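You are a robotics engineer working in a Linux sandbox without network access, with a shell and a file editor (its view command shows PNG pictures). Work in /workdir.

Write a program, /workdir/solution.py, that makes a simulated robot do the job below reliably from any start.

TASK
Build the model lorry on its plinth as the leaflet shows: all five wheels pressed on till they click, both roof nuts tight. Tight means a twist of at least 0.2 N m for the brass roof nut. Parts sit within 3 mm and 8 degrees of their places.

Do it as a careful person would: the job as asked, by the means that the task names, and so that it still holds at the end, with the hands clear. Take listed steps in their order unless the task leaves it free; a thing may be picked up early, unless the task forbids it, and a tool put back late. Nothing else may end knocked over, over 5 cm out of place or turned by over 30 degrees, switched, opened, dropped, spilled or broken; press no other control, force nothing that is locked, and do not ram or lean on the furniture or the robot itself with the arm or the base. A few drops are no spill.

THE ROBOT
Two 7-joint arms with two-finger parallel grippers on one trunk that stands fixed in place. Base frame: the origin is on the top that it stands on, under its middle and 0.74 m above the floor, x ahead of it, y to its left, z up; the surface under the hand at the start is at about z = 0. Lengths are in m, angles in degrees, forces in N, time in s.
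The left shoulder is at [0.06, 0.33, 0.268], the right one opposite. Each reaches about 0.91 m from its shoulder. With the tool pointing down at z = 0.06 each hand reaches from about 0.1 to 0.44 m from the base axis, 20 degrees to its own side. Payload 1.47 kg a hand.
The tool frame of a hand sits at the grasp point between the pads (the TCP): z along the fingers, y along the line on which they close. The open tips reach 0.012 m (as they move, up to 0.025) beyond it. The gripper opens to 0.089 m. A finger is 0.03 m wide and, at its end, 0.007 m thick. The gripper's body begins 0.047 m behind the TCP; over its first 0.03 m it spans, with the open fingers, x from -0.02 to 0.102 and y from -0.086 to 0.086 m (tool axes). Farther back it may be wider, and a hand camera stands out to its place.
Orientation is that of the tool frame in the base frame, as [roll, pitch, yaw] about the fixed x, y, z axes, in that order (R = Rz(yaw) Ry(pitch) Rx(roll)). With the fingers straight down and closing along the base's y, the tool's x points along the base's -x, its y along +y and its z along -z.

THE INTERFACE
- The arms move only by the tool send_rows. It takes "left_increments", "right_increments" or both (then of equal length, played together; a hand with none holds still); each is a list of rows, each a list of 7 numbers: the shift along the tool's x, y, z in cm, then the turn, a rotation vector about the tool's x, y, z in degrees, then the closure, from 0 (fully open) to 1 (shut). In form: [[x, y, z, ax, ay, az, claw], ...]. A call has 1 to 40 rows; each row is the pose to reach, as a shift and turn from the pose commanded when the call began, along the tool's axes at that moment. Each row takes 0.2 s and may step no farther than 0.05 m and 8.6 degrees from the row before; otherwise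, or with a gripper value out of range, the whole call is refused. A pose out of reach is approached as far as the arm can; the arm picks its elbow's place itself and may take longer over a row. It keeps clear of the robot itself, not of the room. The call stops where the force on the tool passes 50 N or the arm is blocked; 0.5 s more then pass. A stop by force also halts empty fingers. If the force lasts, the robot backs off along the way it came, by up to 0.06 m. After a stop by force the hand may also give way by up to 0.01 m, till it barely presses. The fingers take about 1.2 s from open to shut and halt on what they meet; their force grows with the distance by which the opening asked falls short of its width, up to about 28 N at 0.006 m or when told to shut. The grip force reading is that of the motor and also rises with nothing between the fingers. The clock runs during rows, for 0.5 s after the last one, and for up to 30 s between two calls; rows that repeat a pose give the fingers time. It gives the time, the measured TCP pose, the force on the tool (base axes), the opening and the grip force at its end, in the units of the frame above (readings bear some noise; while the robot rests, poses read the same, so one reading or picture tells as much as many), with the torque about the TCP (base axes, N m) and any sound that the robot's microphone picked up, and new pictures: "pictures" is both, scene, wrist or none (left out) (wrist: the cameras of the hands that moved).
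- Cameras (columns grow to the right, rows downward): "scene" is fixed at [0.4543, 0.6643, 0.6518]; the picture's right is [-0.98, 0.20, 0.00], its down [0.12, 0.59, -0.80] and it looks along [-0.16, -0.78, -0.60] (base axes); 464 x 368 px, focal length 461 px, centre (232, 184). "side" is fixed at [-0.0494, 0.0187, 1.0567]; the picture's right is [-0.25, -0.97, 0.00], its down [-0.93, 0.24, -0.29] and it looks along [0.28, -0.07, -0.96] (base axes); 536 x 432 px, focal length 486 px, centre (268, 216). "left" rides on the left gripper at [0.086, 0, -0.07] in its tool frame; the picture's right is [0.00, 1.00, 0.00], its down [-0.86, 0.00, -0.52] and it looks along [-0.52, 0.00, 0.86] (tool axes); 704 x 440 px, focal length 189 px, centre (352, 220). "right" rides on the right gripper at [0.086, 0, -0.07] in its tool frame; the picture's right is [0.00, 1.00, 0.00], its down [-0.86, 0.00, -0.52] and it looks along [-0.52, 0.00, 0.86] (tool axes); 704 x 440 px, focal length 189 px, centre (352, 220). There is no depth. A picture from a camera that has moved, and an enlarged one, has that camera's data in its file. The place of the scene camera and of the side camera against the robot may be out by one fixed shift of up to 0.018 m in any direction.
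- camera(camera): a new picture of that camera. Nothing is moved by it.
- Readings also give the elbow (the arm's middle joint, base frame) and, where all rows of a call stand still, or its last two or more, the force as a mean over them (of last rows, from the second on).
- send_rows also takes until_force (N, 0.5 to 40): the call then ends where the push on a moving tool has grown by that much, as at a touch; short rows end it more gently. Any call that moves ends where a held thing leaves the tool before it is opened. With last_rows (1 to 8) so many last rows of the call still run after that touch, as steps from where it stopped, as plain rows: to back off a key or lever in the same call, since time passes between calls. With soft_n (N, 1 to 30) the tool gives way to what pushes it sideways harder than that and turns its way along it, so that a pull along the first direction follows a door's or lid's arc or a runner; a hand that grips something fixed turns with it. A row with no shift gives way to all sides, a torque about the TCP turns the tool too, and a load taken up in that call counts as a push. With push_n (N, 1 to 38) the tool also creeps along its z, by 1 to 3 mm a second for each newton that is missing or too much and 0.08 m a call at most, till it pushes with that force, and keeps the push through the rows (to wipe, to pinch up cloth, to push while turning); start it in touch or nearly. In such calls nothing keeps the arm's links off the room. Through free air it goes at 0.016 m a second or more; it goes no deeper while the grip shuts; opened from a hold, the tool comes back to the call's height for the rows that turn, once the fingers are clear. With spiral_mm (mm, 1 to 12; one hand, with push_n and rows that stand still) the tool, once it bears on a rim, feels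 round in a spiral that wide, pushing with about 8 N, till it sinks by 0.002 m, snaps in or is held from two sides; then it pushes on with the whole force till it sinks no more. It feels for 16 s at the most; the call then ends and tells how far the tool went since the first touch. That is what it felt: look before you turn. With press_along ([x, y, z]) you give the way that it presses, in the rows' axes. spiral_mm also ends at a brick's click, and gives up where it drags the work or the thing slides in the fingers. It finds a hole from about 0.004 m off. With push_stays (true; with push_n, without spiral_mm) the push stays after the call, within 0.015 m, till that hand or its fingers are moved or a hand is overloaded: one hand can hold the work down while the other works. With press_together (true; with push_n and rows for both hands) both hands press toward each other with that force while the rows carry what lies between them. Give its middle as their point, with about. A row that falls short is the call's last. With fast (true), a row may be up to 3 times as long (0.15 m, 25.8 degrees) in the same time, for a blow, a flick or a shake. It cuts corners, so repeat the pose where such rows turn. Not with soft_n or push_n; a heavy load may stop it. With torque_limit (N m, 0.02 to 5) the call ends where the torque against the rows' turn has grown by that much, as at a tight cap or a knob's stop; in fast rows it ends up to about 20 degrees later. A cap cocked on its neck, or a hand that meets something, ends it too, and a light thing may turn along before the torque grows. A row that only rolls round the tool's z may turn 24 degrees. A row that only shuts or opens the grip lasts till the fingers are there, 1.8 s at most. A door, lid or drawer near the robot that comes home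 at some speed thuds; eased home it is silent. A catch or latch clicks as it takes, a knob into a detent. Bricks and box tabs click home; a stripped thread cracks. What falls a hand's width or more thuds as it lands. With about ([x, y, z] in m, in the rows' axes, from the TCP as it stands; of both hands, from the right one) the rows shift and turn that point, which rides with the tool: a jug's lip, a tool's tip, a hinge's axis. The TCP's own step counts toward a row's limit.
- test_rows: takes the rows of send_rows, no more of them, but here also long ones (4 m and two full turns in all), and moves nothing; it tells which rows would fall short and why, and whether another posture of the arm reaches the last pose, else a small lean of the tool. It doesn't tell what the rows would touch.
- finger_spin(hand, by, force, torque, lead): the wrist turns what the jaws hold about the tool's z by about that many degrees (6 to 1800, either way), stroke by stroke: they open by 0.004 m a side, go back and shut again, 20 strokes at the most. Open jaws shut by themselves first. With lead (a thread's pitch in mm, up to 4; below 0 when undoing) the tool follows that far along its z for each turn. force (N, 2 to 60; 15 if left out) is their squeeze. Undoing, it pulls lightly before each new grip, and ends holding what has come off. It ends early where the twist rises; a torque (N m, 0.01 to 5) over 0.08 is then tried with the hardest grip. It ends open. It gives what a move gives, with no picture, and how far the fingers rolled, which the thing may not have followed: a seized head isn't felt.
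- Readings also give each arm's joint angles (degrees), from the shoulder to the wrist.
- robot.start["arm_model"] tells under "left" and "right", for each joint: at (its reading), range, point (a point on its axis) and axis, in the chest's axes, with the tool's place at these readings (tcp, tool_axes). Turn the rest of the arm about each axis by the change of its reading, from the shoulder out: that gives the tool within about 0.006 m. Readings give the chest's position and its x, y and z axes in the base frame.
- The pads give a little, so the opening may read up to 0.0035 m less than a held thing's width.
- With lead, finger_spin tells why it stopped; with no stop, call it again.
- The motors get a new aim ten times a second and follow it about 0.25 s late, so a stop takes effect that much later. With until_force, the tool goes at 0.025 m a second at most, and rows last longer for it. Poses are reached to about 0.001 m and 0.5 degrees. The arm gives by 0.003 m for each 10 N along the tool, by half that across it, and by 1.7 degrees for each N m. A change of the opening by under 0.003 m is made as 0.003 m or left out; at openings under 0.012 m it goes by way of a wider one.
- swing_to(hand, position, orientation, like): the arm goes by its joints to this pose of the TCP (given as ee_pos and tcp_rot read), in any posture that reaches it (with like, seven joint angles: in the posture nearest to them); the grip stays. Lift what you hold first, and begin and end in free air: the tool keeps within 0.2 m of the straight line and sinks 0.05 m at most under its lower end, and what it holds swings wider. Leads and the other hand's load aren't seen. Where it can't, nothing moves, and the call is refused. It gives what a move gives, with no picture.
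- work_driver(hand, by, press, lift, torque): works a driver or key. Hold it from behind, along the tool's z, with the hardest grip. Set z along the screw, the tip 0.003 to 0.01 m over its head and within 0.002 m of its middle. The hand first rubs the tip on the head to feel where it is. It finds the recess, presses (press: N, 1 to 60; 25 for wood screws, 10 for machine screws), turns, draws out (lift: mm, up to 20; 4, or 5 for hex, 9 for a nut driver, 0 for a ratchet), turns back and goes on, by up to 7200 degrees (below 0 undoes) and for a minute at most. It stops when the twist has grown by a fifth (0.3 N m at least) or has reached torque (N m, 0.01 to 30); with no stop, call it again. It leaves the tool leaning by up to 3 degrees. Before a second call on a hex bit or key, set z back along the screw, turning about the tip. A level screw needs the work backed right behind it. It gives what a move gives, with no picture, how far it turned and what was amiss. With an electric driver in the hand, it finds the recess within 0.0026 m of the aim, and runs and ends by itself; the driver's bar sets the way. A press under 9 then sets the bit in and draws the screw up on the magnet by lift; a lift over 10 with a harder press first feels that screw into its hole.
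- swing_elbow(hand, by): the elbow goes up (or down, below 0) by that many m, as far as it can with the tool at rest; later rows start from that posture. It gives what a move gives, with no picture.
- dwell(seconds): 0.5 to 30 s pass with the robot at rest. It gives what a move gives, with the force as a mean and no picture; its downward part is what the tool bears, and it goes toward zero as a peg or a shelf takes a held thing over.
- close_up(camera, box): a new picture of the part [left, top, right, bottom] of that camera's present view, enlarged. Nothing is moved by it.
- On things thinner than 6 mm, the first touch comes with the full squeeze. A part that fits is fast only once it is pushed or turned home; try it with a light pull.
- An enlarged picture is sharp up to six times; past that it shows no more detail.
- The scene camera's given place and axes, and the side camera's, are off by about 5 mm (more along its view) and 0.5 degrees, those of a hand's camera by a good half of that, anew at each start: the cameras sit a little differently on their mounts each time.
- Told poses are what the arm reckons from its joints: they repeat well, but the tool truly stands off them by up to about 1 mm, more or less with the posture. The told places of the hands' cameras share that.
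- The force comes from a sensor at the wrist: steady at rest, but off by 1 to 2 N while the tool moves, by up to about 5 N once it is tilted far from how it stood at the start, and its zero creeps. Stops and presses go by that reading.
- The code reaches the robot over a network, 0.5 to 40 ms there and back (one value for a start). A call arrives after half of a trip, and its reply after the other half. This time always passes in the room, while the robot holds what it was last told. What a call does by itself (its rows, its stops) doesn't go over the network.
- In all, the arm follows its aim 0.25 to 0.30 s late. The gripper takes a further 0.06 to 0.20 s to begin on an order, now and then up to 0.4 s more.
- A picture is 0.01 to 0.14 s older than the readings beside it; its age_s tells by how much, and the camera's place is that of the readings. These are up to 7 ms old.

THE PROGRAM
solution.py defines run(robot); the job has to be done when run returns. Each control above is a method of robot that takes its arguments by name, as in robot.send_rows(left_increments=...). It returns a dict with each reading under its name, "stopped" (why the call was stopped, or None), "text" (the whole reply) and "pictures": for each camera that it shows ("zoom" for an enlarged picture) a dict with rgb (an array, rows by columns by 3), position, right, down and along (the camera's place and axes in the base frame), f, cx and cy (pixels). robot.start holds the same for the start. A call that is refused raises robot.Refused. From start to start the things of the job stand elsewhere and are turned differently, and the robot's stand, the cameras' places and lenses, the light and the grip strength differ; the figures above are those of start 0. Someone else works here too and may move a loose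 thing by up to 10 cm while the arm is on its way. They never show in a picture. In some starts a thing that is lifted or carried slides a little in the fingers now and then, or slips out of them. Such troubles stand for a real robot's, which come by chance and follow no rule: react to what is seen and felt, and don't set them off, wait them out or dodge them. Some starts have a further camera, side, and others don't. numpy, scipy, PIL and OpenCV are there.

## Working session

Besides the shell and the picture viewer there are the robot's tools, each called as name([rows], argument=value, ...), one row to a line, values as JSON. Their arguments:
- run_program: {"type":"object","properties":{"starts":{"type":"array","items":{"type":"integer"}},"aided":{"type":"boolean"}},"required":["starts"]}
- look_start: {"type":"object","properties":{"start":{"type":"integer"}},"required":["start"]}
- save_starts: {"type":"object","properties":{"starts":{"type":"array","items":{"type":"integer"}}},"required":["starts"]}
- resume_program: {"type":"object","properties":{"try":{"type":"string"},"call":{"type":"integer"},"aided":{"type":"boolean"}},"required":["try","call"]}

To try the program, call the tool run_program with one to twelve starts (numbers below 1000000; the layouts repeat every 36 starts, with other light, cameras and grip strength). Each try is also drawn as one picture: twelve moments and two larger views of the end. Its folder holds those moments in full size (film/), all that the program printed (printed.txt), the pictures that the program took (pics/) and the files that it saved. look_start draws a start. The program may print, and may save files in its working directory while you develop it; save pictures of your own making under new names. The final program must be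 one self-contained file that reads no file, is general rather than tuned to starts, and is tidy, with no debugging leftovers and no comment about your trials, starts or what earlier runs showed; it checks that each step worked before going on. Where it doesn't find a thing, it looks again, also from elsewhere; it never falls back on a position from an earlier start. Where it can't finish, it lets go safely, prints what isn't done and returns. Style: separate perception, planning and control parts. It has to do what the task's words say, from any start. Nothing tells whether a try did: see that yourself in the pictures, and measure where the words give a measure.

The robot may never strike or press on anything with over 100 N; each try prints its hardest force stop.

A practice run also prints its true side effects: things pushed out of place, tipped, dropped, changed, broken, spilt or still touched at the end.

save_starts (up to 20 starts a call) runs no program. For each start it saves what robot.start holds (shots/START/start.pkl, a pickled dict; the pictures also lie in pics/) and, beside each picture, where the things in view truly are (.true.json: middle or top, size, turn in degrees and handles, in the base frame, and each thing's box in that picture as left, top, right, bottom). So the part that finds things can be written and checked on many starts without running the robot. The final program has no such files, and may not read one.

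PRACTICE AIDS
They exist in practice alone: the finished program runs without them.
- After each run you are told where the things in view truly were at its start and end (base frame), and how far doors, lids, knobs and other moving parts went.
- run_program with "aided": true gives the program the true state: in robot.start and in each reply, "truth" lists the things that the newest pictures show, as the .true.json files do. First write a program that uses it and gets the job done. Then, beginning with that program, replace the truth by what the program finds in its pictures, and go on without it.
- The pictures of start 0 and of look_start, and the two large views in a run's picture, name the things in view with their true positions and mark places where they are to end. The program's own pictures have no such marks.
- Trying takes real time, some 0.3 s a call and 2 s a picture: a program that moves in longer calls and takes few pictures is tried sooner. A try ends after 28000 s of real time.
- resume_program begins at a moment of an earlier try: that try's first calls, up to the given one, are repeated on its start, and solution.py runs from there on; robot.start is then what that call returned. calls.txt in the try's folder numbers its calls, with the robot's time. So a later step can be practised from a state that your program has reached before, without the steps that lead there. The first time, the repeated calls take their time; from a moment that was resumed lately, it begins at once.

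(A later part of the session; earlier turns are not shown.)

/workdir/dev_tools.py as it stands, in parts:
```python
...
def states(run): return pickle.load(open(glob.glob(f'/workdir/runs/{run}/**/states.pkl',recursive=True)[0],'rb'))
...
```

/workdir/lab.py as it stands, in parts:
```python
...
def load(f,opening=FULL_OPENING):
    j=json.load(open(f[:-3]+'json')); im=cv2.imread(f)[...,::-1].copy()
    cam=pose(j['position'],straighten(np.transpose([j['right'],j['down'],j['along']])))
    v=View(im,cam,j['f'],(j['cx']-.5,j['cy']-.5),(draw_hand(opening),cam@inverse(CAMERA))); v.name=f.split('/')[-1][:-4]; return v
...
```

View /workdir/start0/pics/000_side.png

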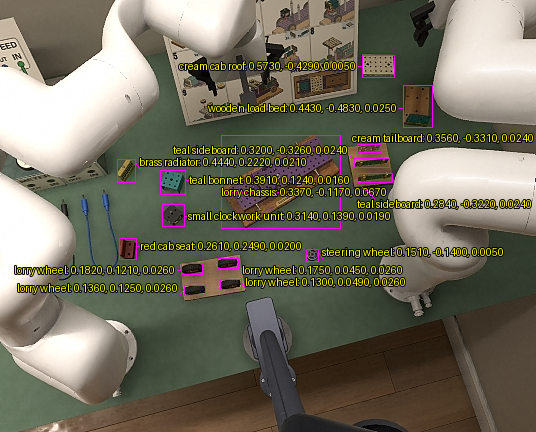

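View /workdir/v/leaf.png

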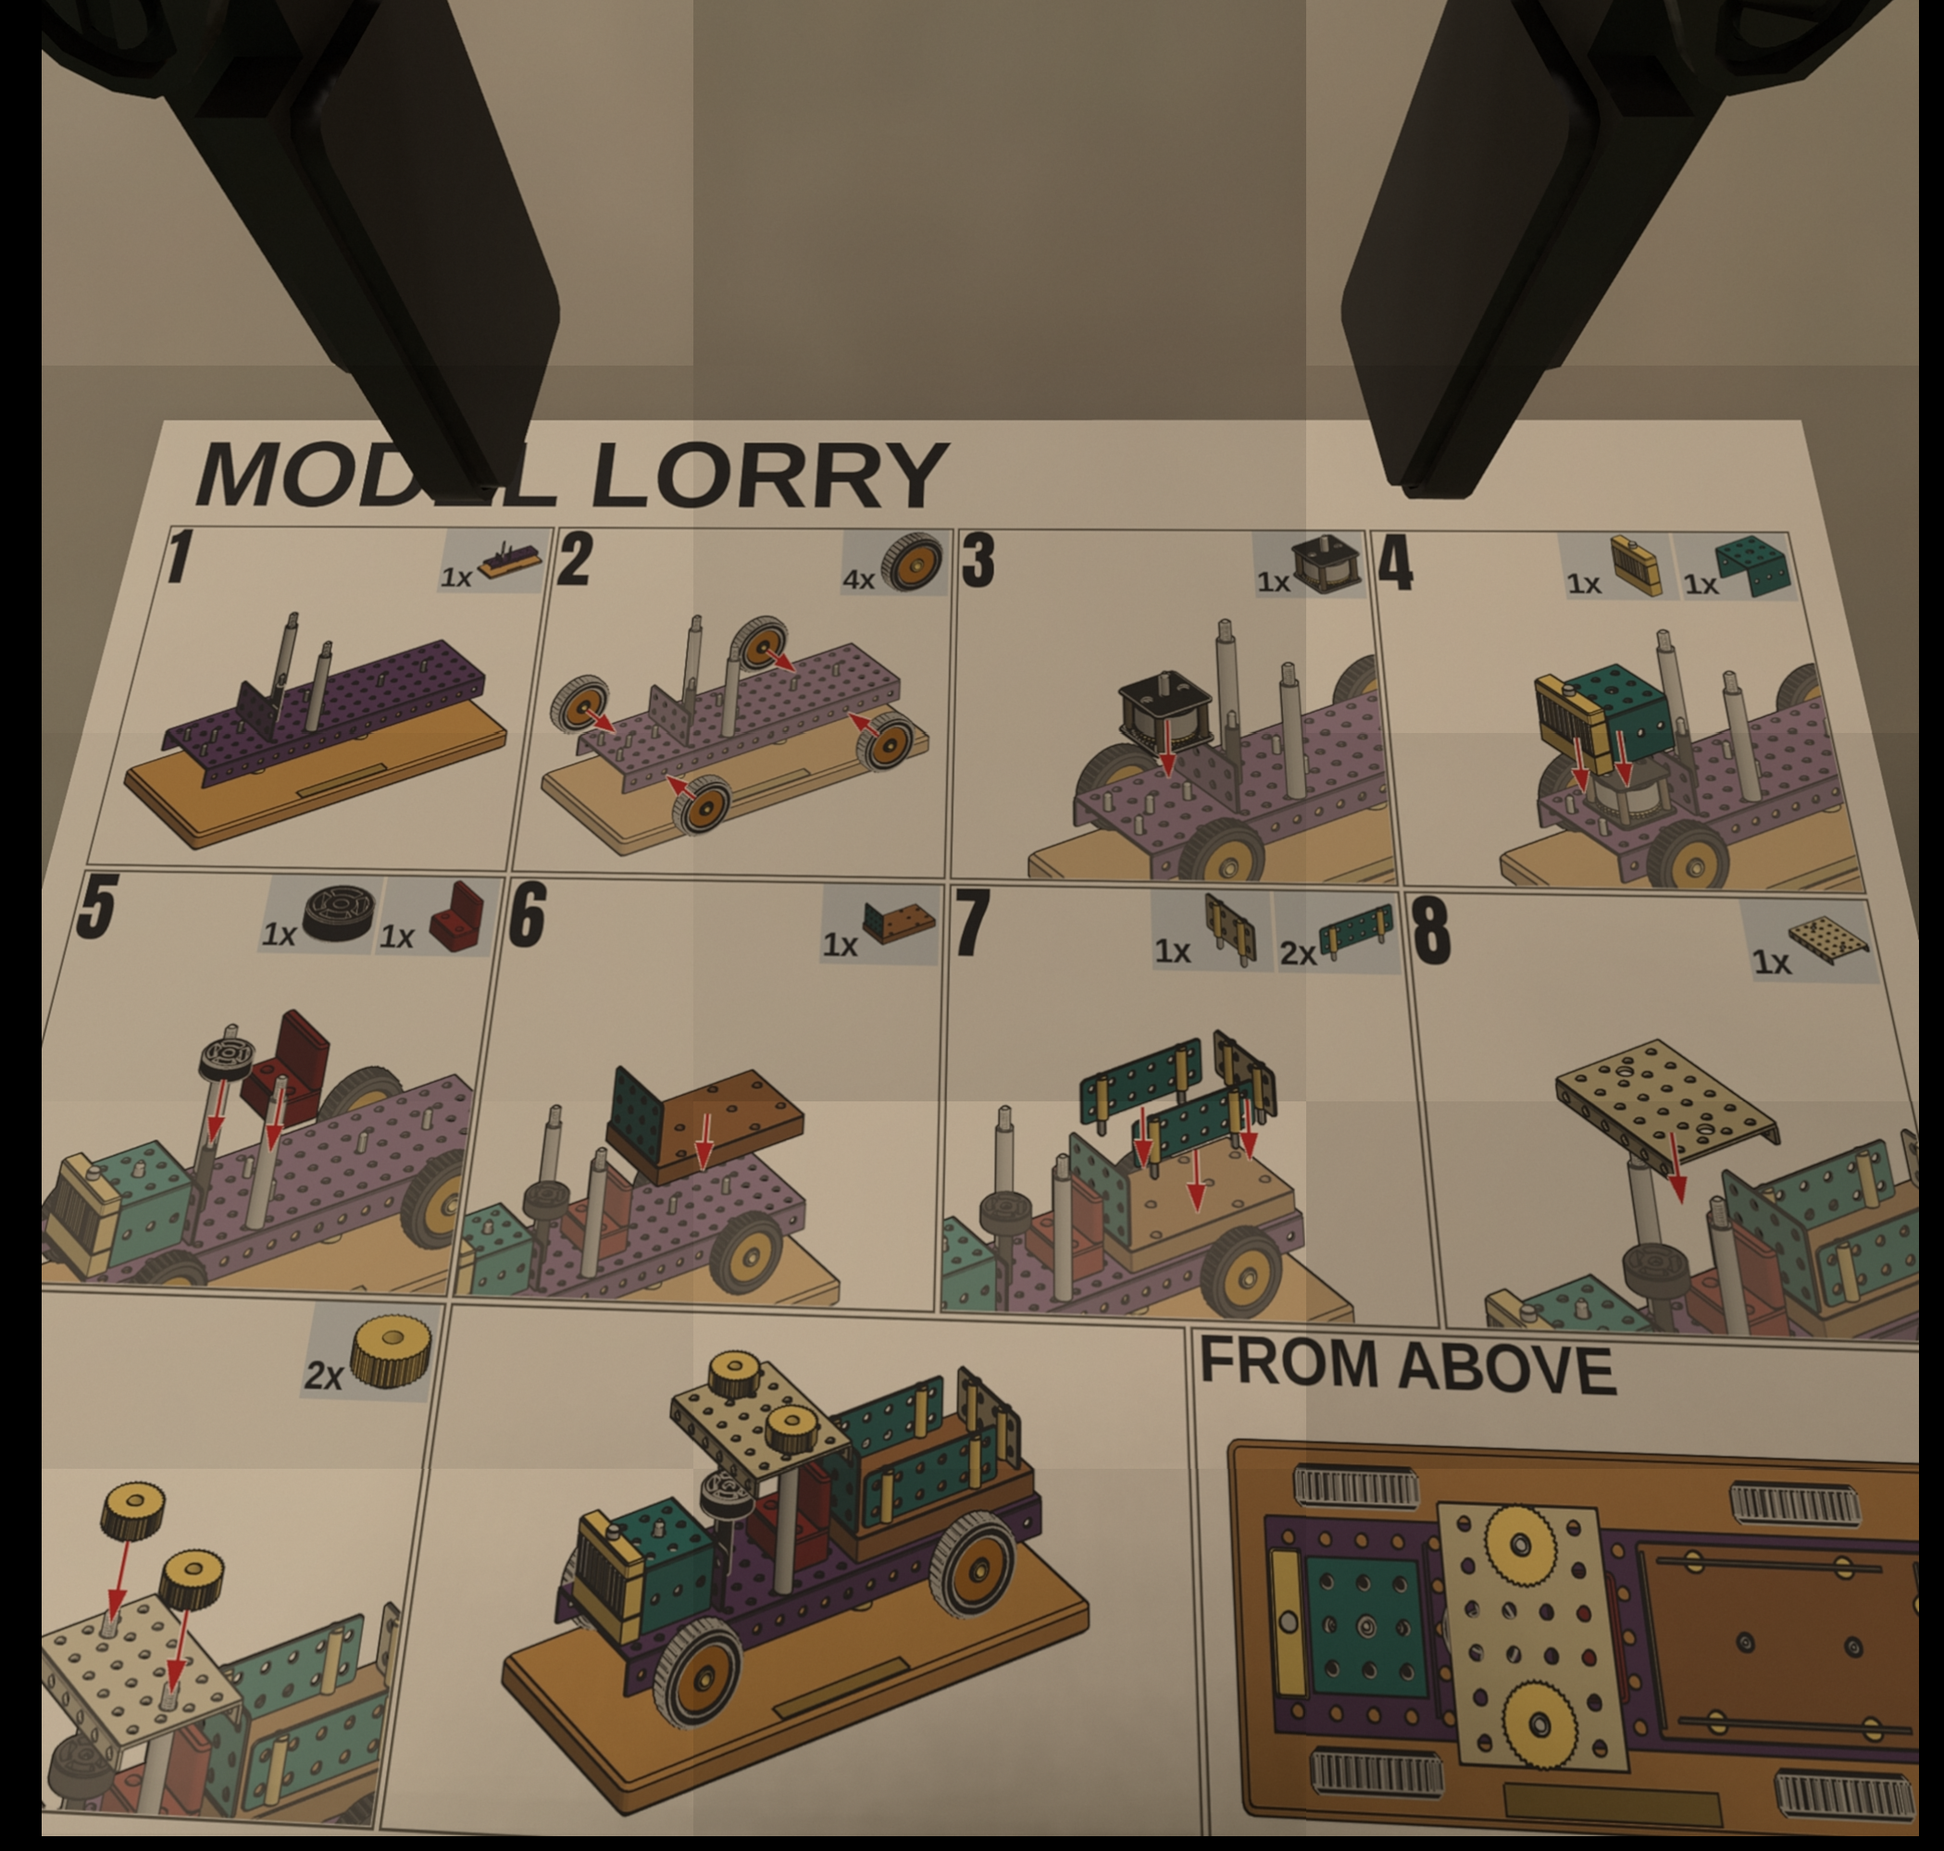

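```bash
cd /workdir && cat lab.py; cat exp/plan.py; cat exp/show.py; cat exp/j2.py; ls runs; tail -60 runs/025_start0/log.txt
```

```text
"""offline helpers on top of the built solution"""
import sys,glob,json,pickle,time,re,os,importlib
sys.path.insert(0,'/workdir')
import numpy as np, cv2
from solution import *
from off import tile, truth
np.set_printoptions(precision=4,suppress=True,linewidth=170)
def load(f,opening=FULL_OPENING):
    j=json.load(open(f[:-3]+'json')); im=cv2.imread(f)[...,::-1].copy()
    cam=pose(j['position'],straighten(np.transpose([j['right'],j['down'],j['along']])))
    v=View(im,cam,j['f'],(j['cx']-.5,j['cy']-.5),(draw_hand(opening),cam@inverse(CAMERA))); v.name=f.split('/')[-1][:-4]; return v
def files(run,pat='*'):
    return sorted([f for f in glob.glob(f'/workdir/runs/{run}/pics/{pat}.png') if not re.search('scene|side',f.split('/')[-1])],key=lambda f:int(f.split('/')[-1].split('_')[0]))
def bgr(v): return v.rgb[...,::-1].copy()
def overlay(im,v,shape,T,col=(0,255,255)):
    for p in v.edges(shape,T)[1]: im[int(round(p[1])),int(round(p[0]))]=col
    return im
def start(i): return pickle.load(open(f'/workdir/shots/{i%36}/start.pkl','rb'))
def views(run):
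    L=pickle.load(open(glob.glob(f'/workdir/runs/{run}/**/views.pkl',recursive=True)[0],'rb')); ims={}
    for f in files(run):
        im=cv2.imread(f)[...,::-1].copy(); ims[int(im[::7,::7].sum())]=(f,im)
    out=[]
    for d in L:
        if d['sum'] not in ims: continue
        f,im=ims[d['sum']]; v=View(im,d['tool']@d['mount'],d['f'],d['centre'],(draw_hand(d['opening']),d['tool'])); v.name=f.split('/')[-1][:-4]; v.d=d; out.append(v)
    return out
from lab import *
import dev_tools as D
def draw(b,tag,S=480):
    px=lambda p:np.c_[(.5-np.atleast_2d(p)[:,1])*S,(.72-np.atleast_2d(p)[:,0])*S]
    im=np.zeros((int(.87*S),int(1.35*S),3),np.uint8); r,c=np.indices(im.shape[:2]); P=np.stack([.72-r/S,.5-c/S,np.zeros(r.shape)],-1)
    for z,v in ((.02,60),(.1,110),(.2,160),(.32,220)): im[b.bench.room.clearance(P+z*Z)<0]=v
    for f,rad in zip(FEET,(.05,.063,.063)):
        cv2.circle(im,tuple(px(f)[0].astype(int)),int(rad*S),(255,255,255),-1); cv2.circle(im,tuple(px(f)[0].astype(int)),int((.15 if rad>.05 else .08)*S),(0,0,200),1)
    for t in b.bench.placed:
        h=cv2.convexHull(px(carry(t.pose,t.kind.shape.corners)).astype(np.int32)); cv2.polylines(im,[h],True,(0,255,0),1)
        if not t.bearer: cv2.putText(im,t.kind.name[:4],tuple(px(t.middle)[0].astype(int)+[-12,-8]),0,.4,(0,255,255))
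    q=px(carry(b.chassis.pose,[[0,0,0],[-.12,0,0]])).astype(int); cv2.arrowedLine(im,tuple(q[0]),tuple(q[1]),(255,0,255))
    cv2.putText(im,tag,(3,14),0,.5,(0,0,255)); return im
if __name__=='__main__': tile([draw(D.from_truth(int(a)) if a.isdigit() else D.builder(a),a) for a in sys.argv[1:]],3)
"""show.py run call.. : the pictures of those calls with the state that held AFTER measuring (next view's state) or before (-b)"""
from lab import *
import dev_tools as D
args=[a for a in sys.argv[1:] if not a.startswith('-')]; run=args[0]; calls=[int(a) for a in args[1:]]
V=views(run); ims=[]
for v in V:
    if calls and v.d['call'] not in calls: continue
    im=(255*(bgr(v)/255.)**.75).astype(np.uint8)
    if '-n' not in sys.argv:
        palms=[Thing(Kind('hand',Shape())) for _ in range(2)]; b=D.bench(v.d['state'],palms)
        for t in b.placed:
            b._stage(v,t); overlay(im,v,t.kind.shape,t.pose)
    if '-m' in sys.argv: im[~v.filled]//=3
    cv2.putText(im,str(v.d['call']),(3,14),0,.5,(0,255,255)); ims.append(im)
tile(ims,2 if len(ims)>1 else 1)
RESUME=('018_start0',34)
def main(b):
    R,L=sorted(b.arms,key=lambda a:a.side!='right'); robot=b.robot
    def tryit(name,p):
        try: s=R.swing(np.array(p)); say(name,'ok',s,(R.posture/DEG).round(),R.reading['clock']); return True
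        except b.robot.Refused: return False
    part=b.bench.all(SIDEBOARD)[1]; g=next(SIDEBOARD.grasps(0))
    st=b.planner.picking(R,part,g); b.travel(st); R.grip(.013); b.go(R,overhead(st.tool,.09)); b.go(R,st.tool,until_force=4); R.grip(0); f=R.force
    for k in range(4):
        s=R.move(shifted(R.aim,[0,-.004,0]),stride=.002,until_force=12); say('drag',s,R.force-f)
        if s: break
    R.grip(.013); R.move(overhead(R.aim))
    T=b.chassis.pose@pose([.02,0,-.012+tip_reach(.0635)],hand_down(0)); st=b.planner.stands(R,[T,T@pose(rotation=turn(Z,np.pi))])[0]
    b.travel(st); R.grip(.076); b.go(R,overhead(st.tool,.14)); b.go(R,st.tool,until_force=4); f=R.force; R.grip(0); say('deck',R.opening)
    R.move(shifted(R.aim,.006*Z),stride=.003); R.stay(3); say('weight',R.force-f,R.torque)
    R.move(pose(R.aim[:3,3]+[-.07,0,0],turn(Z,-35*DEG)@R.aim[:3,:3]),stride=.01); R.move(shifted(R.aim,-.006*Z),stride=.003); R.grip(.076); R.move(overhead(R.aim))
    part=b.bench.all(BED)[0]; g=next(BED.grasps(0)); st=b.planner.picking(R,part,g); b.travel(st); R.grip(.07); b.go(R,st.tool); R.grip(0); R.move(overhead(R.aim)); home=R.posture
    P=lambda lean:R.chain.solve([pose([.38,-.38,.25],R0@turn(Y,lean*DEG))])[0][0]; R0=R.aim[:3,:3]
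    tryit('0',P(0))
    for lean in (30,-30,45,-45,60):
        if tryit('lean %d'%lean,P(lean)): tryit('back',P(0))
    R.move(pose(R.aim[:3,3],R0@turn(Y,45*DEG))); say((R.posture/DEG).round()); q=R.posture; tryit('carry at 45',q+[.5,0,0,0,0,0,0]); tryit('roll at 45',q+[.5,0,0,0,0,0,1]); tryit('to 0',P(0))
    R.move(pose(R.aim[:3,3],R0)); tryit('home',home); R.move(st.tool); R.grip(.07); R.move(overhead(R.aim))
003_start0
004_start0
005_start0
006_start0
007_start0
008_start0
009_start0
010_start0
011_start0
012_start10
012_start2
012_start21
012_start27
012_start4
012_start9
013_start0
014_start36
015_start9
016_start9
017_start0
018_start0
019_start0
020_start0
021_start0
022_start0
023_start0
024_start0
025_start0
026_start1
026_start10
026_start14
026_start15
026_start16
026_start2
026_start24
026_start27
026_start3
026_start4
026_start6
026_start9
027_start0
259 tip press 0.8 z 121.70 xy [323.9 -74.8] J7 -169 w 0.0 F [0.  0.2 0.5] T [-0.01  0.05 -0.01] right joints allow a turn about the tool's z of: [360.0, -20.0] | heard: snap | stopped in row 9 (right hand): the force on the tool changed by as much as was asked; the commanded pose now lies on the row's line, as far along as the tool got
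261   measure steering wheel support 0.54 missing 0.000 [ 0.   0.1 -0.8 -0.1  0.7  0. ] err [ 0.3 -0.4 -0.3]
261   plan right w 56.0 lean 0 [-11.  11.   0. 106.   0.  63.  94.] 1.3
270   measure roof support 0.86 missing 0.000 [-0.6  0.6  0.1 -0.2 -0.1 -0.1] err [ 0.6 -0.2  0.1]
273   grip 56.0 (56.0) 27.3
278   measure roof support 0.71 missing 0.000 [-0.2  0.  -0.1  0.1  0.2 -0. ] err [0.1 0.3 0.6]
278   measure chassis support 0.79 missing 0.000 [-0.   0.5  0.3  0.2 -0.6 -0. ] err [-0.2  0.  -1.1]
281   measure roof support 0.70 missing 0.000 [-0.  -0.  -0.  -0.1  0.   0. ] err [0.1 0.1 0.6]
281   measure chassis support 0.74 missing 0.000 [ 0.1 -0.1  0.1 -0.   0.2 -0. ] err [-0.  -0.1 -0.9]
283   inserted [-0.2 -0.1  0.9 -0.1 -0.  -0.1] F [ 0.4  0.  -0.2] stopped in row 9 (right hand): the force on the tool changed by as much as was asked; the commanded pose now lies on the row's line, as far along as the tool got True
286   measure chassis support 0.75 missing 0.000 [ 0.5  0.  -0.1  0.  -0.2  0. ] err [ 0.4 -0.1 -1. ]
286   measure roof support 0.73 missing 0.000 [ 0.1  0.2 -0.  -0.   0.5 -0.1] err [ 1.  -0.4  0.2]
286   released [-0.   0.1  0.8  0.   0.4 -0.2] F [-0.1 -0.3 -0.5] None True
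286 STEP 14 nut clock 399.8 real 143
286   plan right w 24.2 lean 0 [-41. -37.   0. 153.  -0.  65. -11.] 1.56
291   measure nut support 0.50 missing 0.000 [-0.3  0.9 -0.  -0.1 -0.1  0. ] err [ 0.   0.5 -0.5]
294   grip 24.8 (24.2) 28.2
298   measure nut support 0.56 missing 0.000 [ 0.1  0.  -0.3 -0.2  0.4  0. ] err [-0.   0.2 -0.1]
298   measure chassis support 0.83 missing 0.000 [-0.9 -0.4  0.1 -0.3  0.5 -0.1] err [-0.4 -0.5 -0.9]
301   measure nut support 0.52 missing 0.000 [ 0.  -0.  -0.2  0.1 -0.   0. ] err [ 0.8 -0.2 -0.7]
301   measure chassis support 0.80 missing 0.000 [ 0.1 -0.  -0.3 -0.1  0.   0. ] err [-0.3 -0.5 -1.2]
303   inserted [-0.   0.2  6.4  0.1  0.2 -0.1] F [ 1.1 -0.1 -0.1] stopped in row 5 (right hand): the force on the tool changed by as much as was asked; the commanded pose now lies on the row's line, as far along as the tool got True
303 touch z 158.80 xy [303.8 -99.2] J7 -153 w 24.5 F [ 1.1 -0.1 -0.1] T [ 0.07  0.05 -0.03] right joints allow a turn about the tool's z of: [360.0, -70.0] | stopped in row 5 (right hand): the force on the tool changed by as much as was asked; the commanded pose now lies on the row's line, as far along as the tool got
304 roll z 158.50 xy [303.8 -99.3] J7 -68 w 24.5 F [-0.1 -1.   2.3] T [-0.05  0.04  0.02] right joints allow a turn about the tool's z of: [280.0, -120.0]
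305   measure chassis support 0.76 missing 0.000 [-0.4  0.2 -0.1  0.2  0.2 -0.1] err [-0.7 -0.3 -1.3]
306 roll z 158.30 xy [303.8 -99.3] J7 16 w 24.5 F [-0.4 -1.2  2.9] T [-0.05  0.07  0.03] right joints allow a turn about the tool's z of: [190.0, -210.0]
307   measure chassis support 0.83 missing 0.000 [ 0.7 -0.4  0.   0.1 -0.4 -0.1] err [-0.1 -0.7 -1.3]
308 roll z 157.90 xy [303.9 -99.1] J7 98 w 23.9 F [-1.8 -0.9  6. ] T [-0.08  0.06  0.02] right joints allow a turn about the tool's z of: [100.0, -300.0]
309   measure chassis support 0.73 missing 0.000 [0.1 0.1 0.1 0.  0.1 0.1] err [-0.  -0.6 -1.2]
310 pull z 157.90 xy [303.9 -99.1] J7 98 w 23.9 F [0.4 0.5 0.2] T [-0.03  0.01 -0.02] right joints allow a turn about the tool's z of: [100.0, -340.0] | stopped in row 5 (right hand): the force on the tool changed by as much as was asked; the commanded pose now lies on the row's line, as far along as the tool got
311 back z 157.90 xy [303.9 -99.1] J7 98 w 23.9 F [ 0.4  0.2 -0.2] T [-0.02  0.04 -0.02] right joints allow a turn about the tool's z of: [100.0, -340.0]
312 spin z 155.20 xy [303.7 -98.8] J7 102 w 37.6 F [ 0.4  0.1 -0.6] T [-0.03  0.07 -0.01] fingers rolled: 900.0 | strokes: 6
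314 spin z 151.70 xy [303.9 -99.3] J7 104 w 37.6 F [ 0.3  0.3 -0.3] T [-0.06  0.06  0.  ] fingers rolled: 900.0 | strokes: 6
316    ! finger_spin the twist at the wrist rose to the torque asked for None
316 spin z 150.80 xy [303.8 -99.4] J7 25 w 37.3 F [ 0.1 -0.1 -0.7] T [-0.01  0.03  0.  ] fingers rolled: 85.0 | strokes: 3 | stopped: the twist at the wrist rose to the torque asked for
318 grip z 150.80 xy [303.8 -99.4] J7 25 w 24.5 F [ 0.1 -0.1 -0.7] T [-0.05  0.02  0.02] right joints allow a turn about the tool's z of: [190.0, -250.0]
319    ! send_rows stopped in row 4 (right hand): the torque grew by the amount asked; the commanded pose is now the measured one None
319 tight z 149.60 xy [304.1 -99.8] J7 68 w 24.5 F [ 0.3 -0.1 -0.1] T [ 0.03  0.03 -0.02] right joints allow a turn about the tool's z of: [140.0, -260.0] | stopped in row 4 (right hand): the torque grew by the amount asked; the commanded pose is now the measured one
320   measure chassis support 0.69 missing 0.000 [-0.3 -0.3  0.  -0.   0.1  0.1] err [-0.3  0.1 -1.2]
321    ! send_rows stopped in row 3 (right hand): the torque grew by the amount asked; the commanded pose is now the measured one None
321 tight z 149.50 xy [ 304.1 -100.3] J7 90 w 24.5 F [ 0.9 -1.6  0.1] T [ 0.03  0.03 -0.12] right joints allow a turn about the tool's z of: [120.0, -320.0] | stopped in row 3 (right hand): the torque grew by the amount asked; the commanded pose is now the measured one
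322   measure chassis support 0.75 missing 0.000 [-0.  -0.  -0.  -0.1 -0.1 -0.3] err [-0.4  0.1 -1.3]
322 Traceback (most recent call last):
  File "solution.py", line 1669, in run
    try: (main if 'main' in globals() else Builder.build)(b)
         ~~~~~~~~~~~~~~~~~~~~~~~~~~~~~~~~~~~~~~~~~~~~~~~~^^^
  File "solution.py", line 1710, in main
    b.carry_out(LEAFLET[14])
    ~~~~~~~~~~~^^^^^^^^^^^^^
  File "solution.py", line 1576, in carry_out
    self.set_down(arm, part, grasp, step)
    ~~~~~~~~~~~~~^^^^^^^^^^^^^^^^^^^^^^^^
  File "solution.py", line 1516, in set_down
    self.screw(arm, step, part)
    ~~~~~~~~~~^^^^^^^^^^^^^^^^^
  File "solution.py", line 1695, in screw
    raise Setback('done')
<run_path>.Setback: done

322 END real 521 fitted 9
```

```bash
cd /workdir && ls -t exp | head -30; cat exp/j1.py | head -70; python - <<'E'
import pickle,glob
d=pickle.load(open(glob.glob('runs/025_start0/**/states.pkl',recursive=True)[0],'rb'))
print(list(d)); r=d['end']['arms']['right']['reading']; print({k:(v if k not in('text','truth') else '') for k,v in r.items()})
E
grep -h -i "short by\|test_rows" -r runs/*/log.txt runs/*/printed.txt | head -8 | cut -c1-500
```

```text
j2.py
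plan.py
j4.py
j3.py
dev.py
show.py
why.py
feas.py
m14.py
j0.py
replay.py
m13.py
vmask.py
vroom.py
j1.py
m12.py
m11.py
m9.py
k2.py
m10.py
X36.pkl
m8.py
s3.py
m7.py
X0.pkl
m6.py
s2.py
m5.py
m4.py
m3.py
def main(b):
    b.survey(); say('lost',[t.kind.name for t in b.bench.lost])
    for t in b.bench.placed: say(t.kind.name,t.middle.round(4)*1000,round(heading(t.pose)/DEG,1))
    trace('step',b,LEAFLET[0])
[286, 'end']
{'stopped': 'stopped in row 3 (right hand): the torque grew by the amount asked; the commanded pose is now the measured one', 'text': '', 'clock': 585.7, 'left_ee_pos': [0.4295, 0.3302, 0.8147], 'left_tcp_rot': [-110.3, 2.4, -91.1], 'left_wrist_force': [-0.4, 0.4, -0.4], 'left_ft_torque': [-0.02, -0.07, -0.09], 'left_grip_width': 0.0504, 'left_gripper_force': 0.0, 'left_joint angles': [1.9, -29.8, -0.9, 79.6, -1.1, 60.4, -92.1], 'left_elbow': [-0.04, 0.3341, 0.5482], 'right_ee_pos': [0.3041, -0.1003, 0.1495], 'right_tcp_rot': [-180.0, -0.9, -58.3], 'right_wrist_force': [0.9, -1.6, 0.1], 'right_ft_torque': [0.03, 0.03, -0.12], 'right_grip_width': 0.0245, 'right_gripper_force': 28.0, 'right_joint angles': [9.9, -23.5, 33.5, 150.2, 15.3, 51.0, 89.6], 'right_elbow': [-0.021, -0.315, 0.554], "right joints allow a turn about the tool's z of": [120.0, -320.0], 'chest position': [0.0, 0.0001, 0.2681], 'chest axes': [[1.0, 0.0, 0.0], [0.0, 1.0, 0.0], [0.0, 0.0, 1.0]], 'stopped in row 3 (right hand)': 'the torque grew by the amount asked; the commanded pose is now the measured one', 'truth': ''}
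{'stopped': None, 'text': "right hand would fall short: row 1 (row 1: the arm would meet the robot's body; short by 0.115 m and 0.0 degrees; no clear posture reaches the last pose from here)", 'right hand would fall short': "row 1 (row 1: the arm would meet the robot's body; short by 0.115 m and 0.0 degrees; no clear posture reaches the last pose from here)", 'pictures': {}}
normal90 0.2 right hand would fall short: row 12, 13, 14, 15, 16, 17, 18, 19 (row 12: the arm would meet the robot's body; short by 0.008 m and 0.0 degrees; no clear posture reaches the last pose from here)
normal90 0.03 right hand would fall short: row 10, 11, 12, 13, 14, 15, 16, 17, 18, 19 (row 10: joint 4 at its end (1 is at the shoulder); short by 0.01 m and 0.0 degrees; no clear posture reaches the last pose from here)
flip60 0.2 right hand would fall short: row 12, 13, 14, 15, 16, 17, 18, 19 (row 12: the arm would meet the robot's body; short by 0.01 m and 0.0 degrees; no clear posture reaches the last pose from here)
flip60 0.03 right hand would fall short: row 12, 13, 14, 15, 16, 17, 18, 19 (row 12: the arm would meet the robot's body; short by 0.01 m and 0.0 degrees; no clear posture reaches the last pose from here)
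flip100 0.2 right hand would fall short: row 13, 14, 15, 16, 17, 18, 19 (row 13: the arm would meet the robot's body; short by 0.01 m and 0.0 degrees; no clear posture reaches the last pose from here)
flip100 0.03 right hand would fall short: row 11, 12, 13, 14, 15, 16, 17, 18, 19 (row 11: the arm would meet the robot's body; short by 0.01 m and 0.0 degrees; no clear posture reaches the last pose from here)
flip170 0.2 right hand would fall short: row 9, 10, 11, 12, 13, 14, 15, 16, 17, 18, 19 (row 9: the arm would meet the robot's body; short by 0.01 m and 0.0 degrees; no clear posture reaches the last pose from here)
```

```bash
cd /workdir && cat exp/j3.py; grep -h -i "reach\b\|all rows\|every row" -r runs/*/printed.txt runs/*/log.txt | grep -v "short" | head -3 | cut -c1-300; cp -r src src_old; cp solution.py old_solution.py
```

```text
RESUME=('021_start0',232)
def brief(r): return ' | '.join(l for l in r['text'].split('\n') if not l.startswith(('left_','right_','chest','clock','truth')))[:420]
def st(tag,arm): say(tag,'z %.2f'%(arm.tool[2,3]/MM),'xy',arm.tool[:2,3]/MM,'J7 %.0f'%(arm.posture[6]/DEG),'w %.1f'%(arm.opening/MM),'F',arm.force,'T',arm.torque,brief(arm.reading))
def press(self,arm,step,part):
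    arm.clicked=False
    for force in (10,):
        arm.move(self.over_seat(step,part,-12*MM),stride=1*MM,until_force=force); st('held press',arm)
Builder.press=press
def screw(self,arm,step,part):
    st('touch',arm)
    def roll(angle,**o):
        n=int(abs(angle)/12); tw_=np.outer(np.linspace(0,1,n+1)[1:],[0,0,0,0,0,angle*DEG]); arm._send(tw_,None,**o)
    for k in range(3):
        roll(90,push_n=4); st('roll',arm); self.bench.measure(arm.look_at(self.frame(part,20*MM)),self.chassis,LOOSE)
    z=arm.tool[2,3]; arm.move(shifted(arm.aim,3*MM*Z),stride=.7*MM,until_force=2); st('pull',arm); arm.move(shifted(arm.aim,(z-arm.aim[2,3])*Z),stride=.7*MM,until_force=2); st('back',arm)
    for k in range(4):
        r=arm.spin(900*DEG,lead=1.0,torque=.08,force=15); st('spin',arm); arm.look_at(self.frame(part,20*MM))
        if r['stopped']: break
    arm.grip(0); st('grip',arm)
    for k in range(2):
        roll(48,push_n=12,torque_limit=.3); st('tight',arm); self.bench.measure(arm.look_at(self.frame(part,20*MM)),self.chassis,LOOSE)
    raise Setback('done')
Builder.screw=screw
def main(b):
    n=b.bench.all(NUT); n.sort(key=lambda t:-np.linalg.norm(t.middle-FEET[2])); b.bench.things=[t for t in b.bench.things if t.kind is not NUT]+n
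    step=LEAFLET[7]; b.carry_out(step); arm=b.arms[0]
    arm.grip(0); top=b.seat(step,9*MM); T=pose(top[:3,3]+tip_reach(0)*Z,arm.aim[:3,:3])
    b.go(arm,shifted(T,.008*Z))
    for force in (4,15,25,35):
        if not arm.clicked: arm.move(shifted(T,-.016*Z),stride=1*MM,until_force=force); st('tip press %.1f'%((arm.tool[2,3]-T[2,3])/MM),arm)
    b.go(arm,shifted(T,.04*Z)); b.bench.measure(arm.look_at(b.frame(b.fitted[step],.02)),b.fitted[step],SEATED)
    b.carry_out(LEAFLET[13]); trace('step',b,LEAFLET[14])
    placing=b.planner.placing
    def low_roll(arm,part,grasp,seat,wrist=None):
        S=b.planner.stands(arm,[seat@t@grasp.tool for t in part.kind.twins],wrist); return min((s for s in S if s.above[6]>-160*DEG),key=lambda s:s.above[6])
    b.planner.placing=low_roll
    b.carry_out(LEAFLET[14])
{'stopped': None, 'text': 'every row is in reach', 'every row is in reach': '', 'pictures': {}}
```

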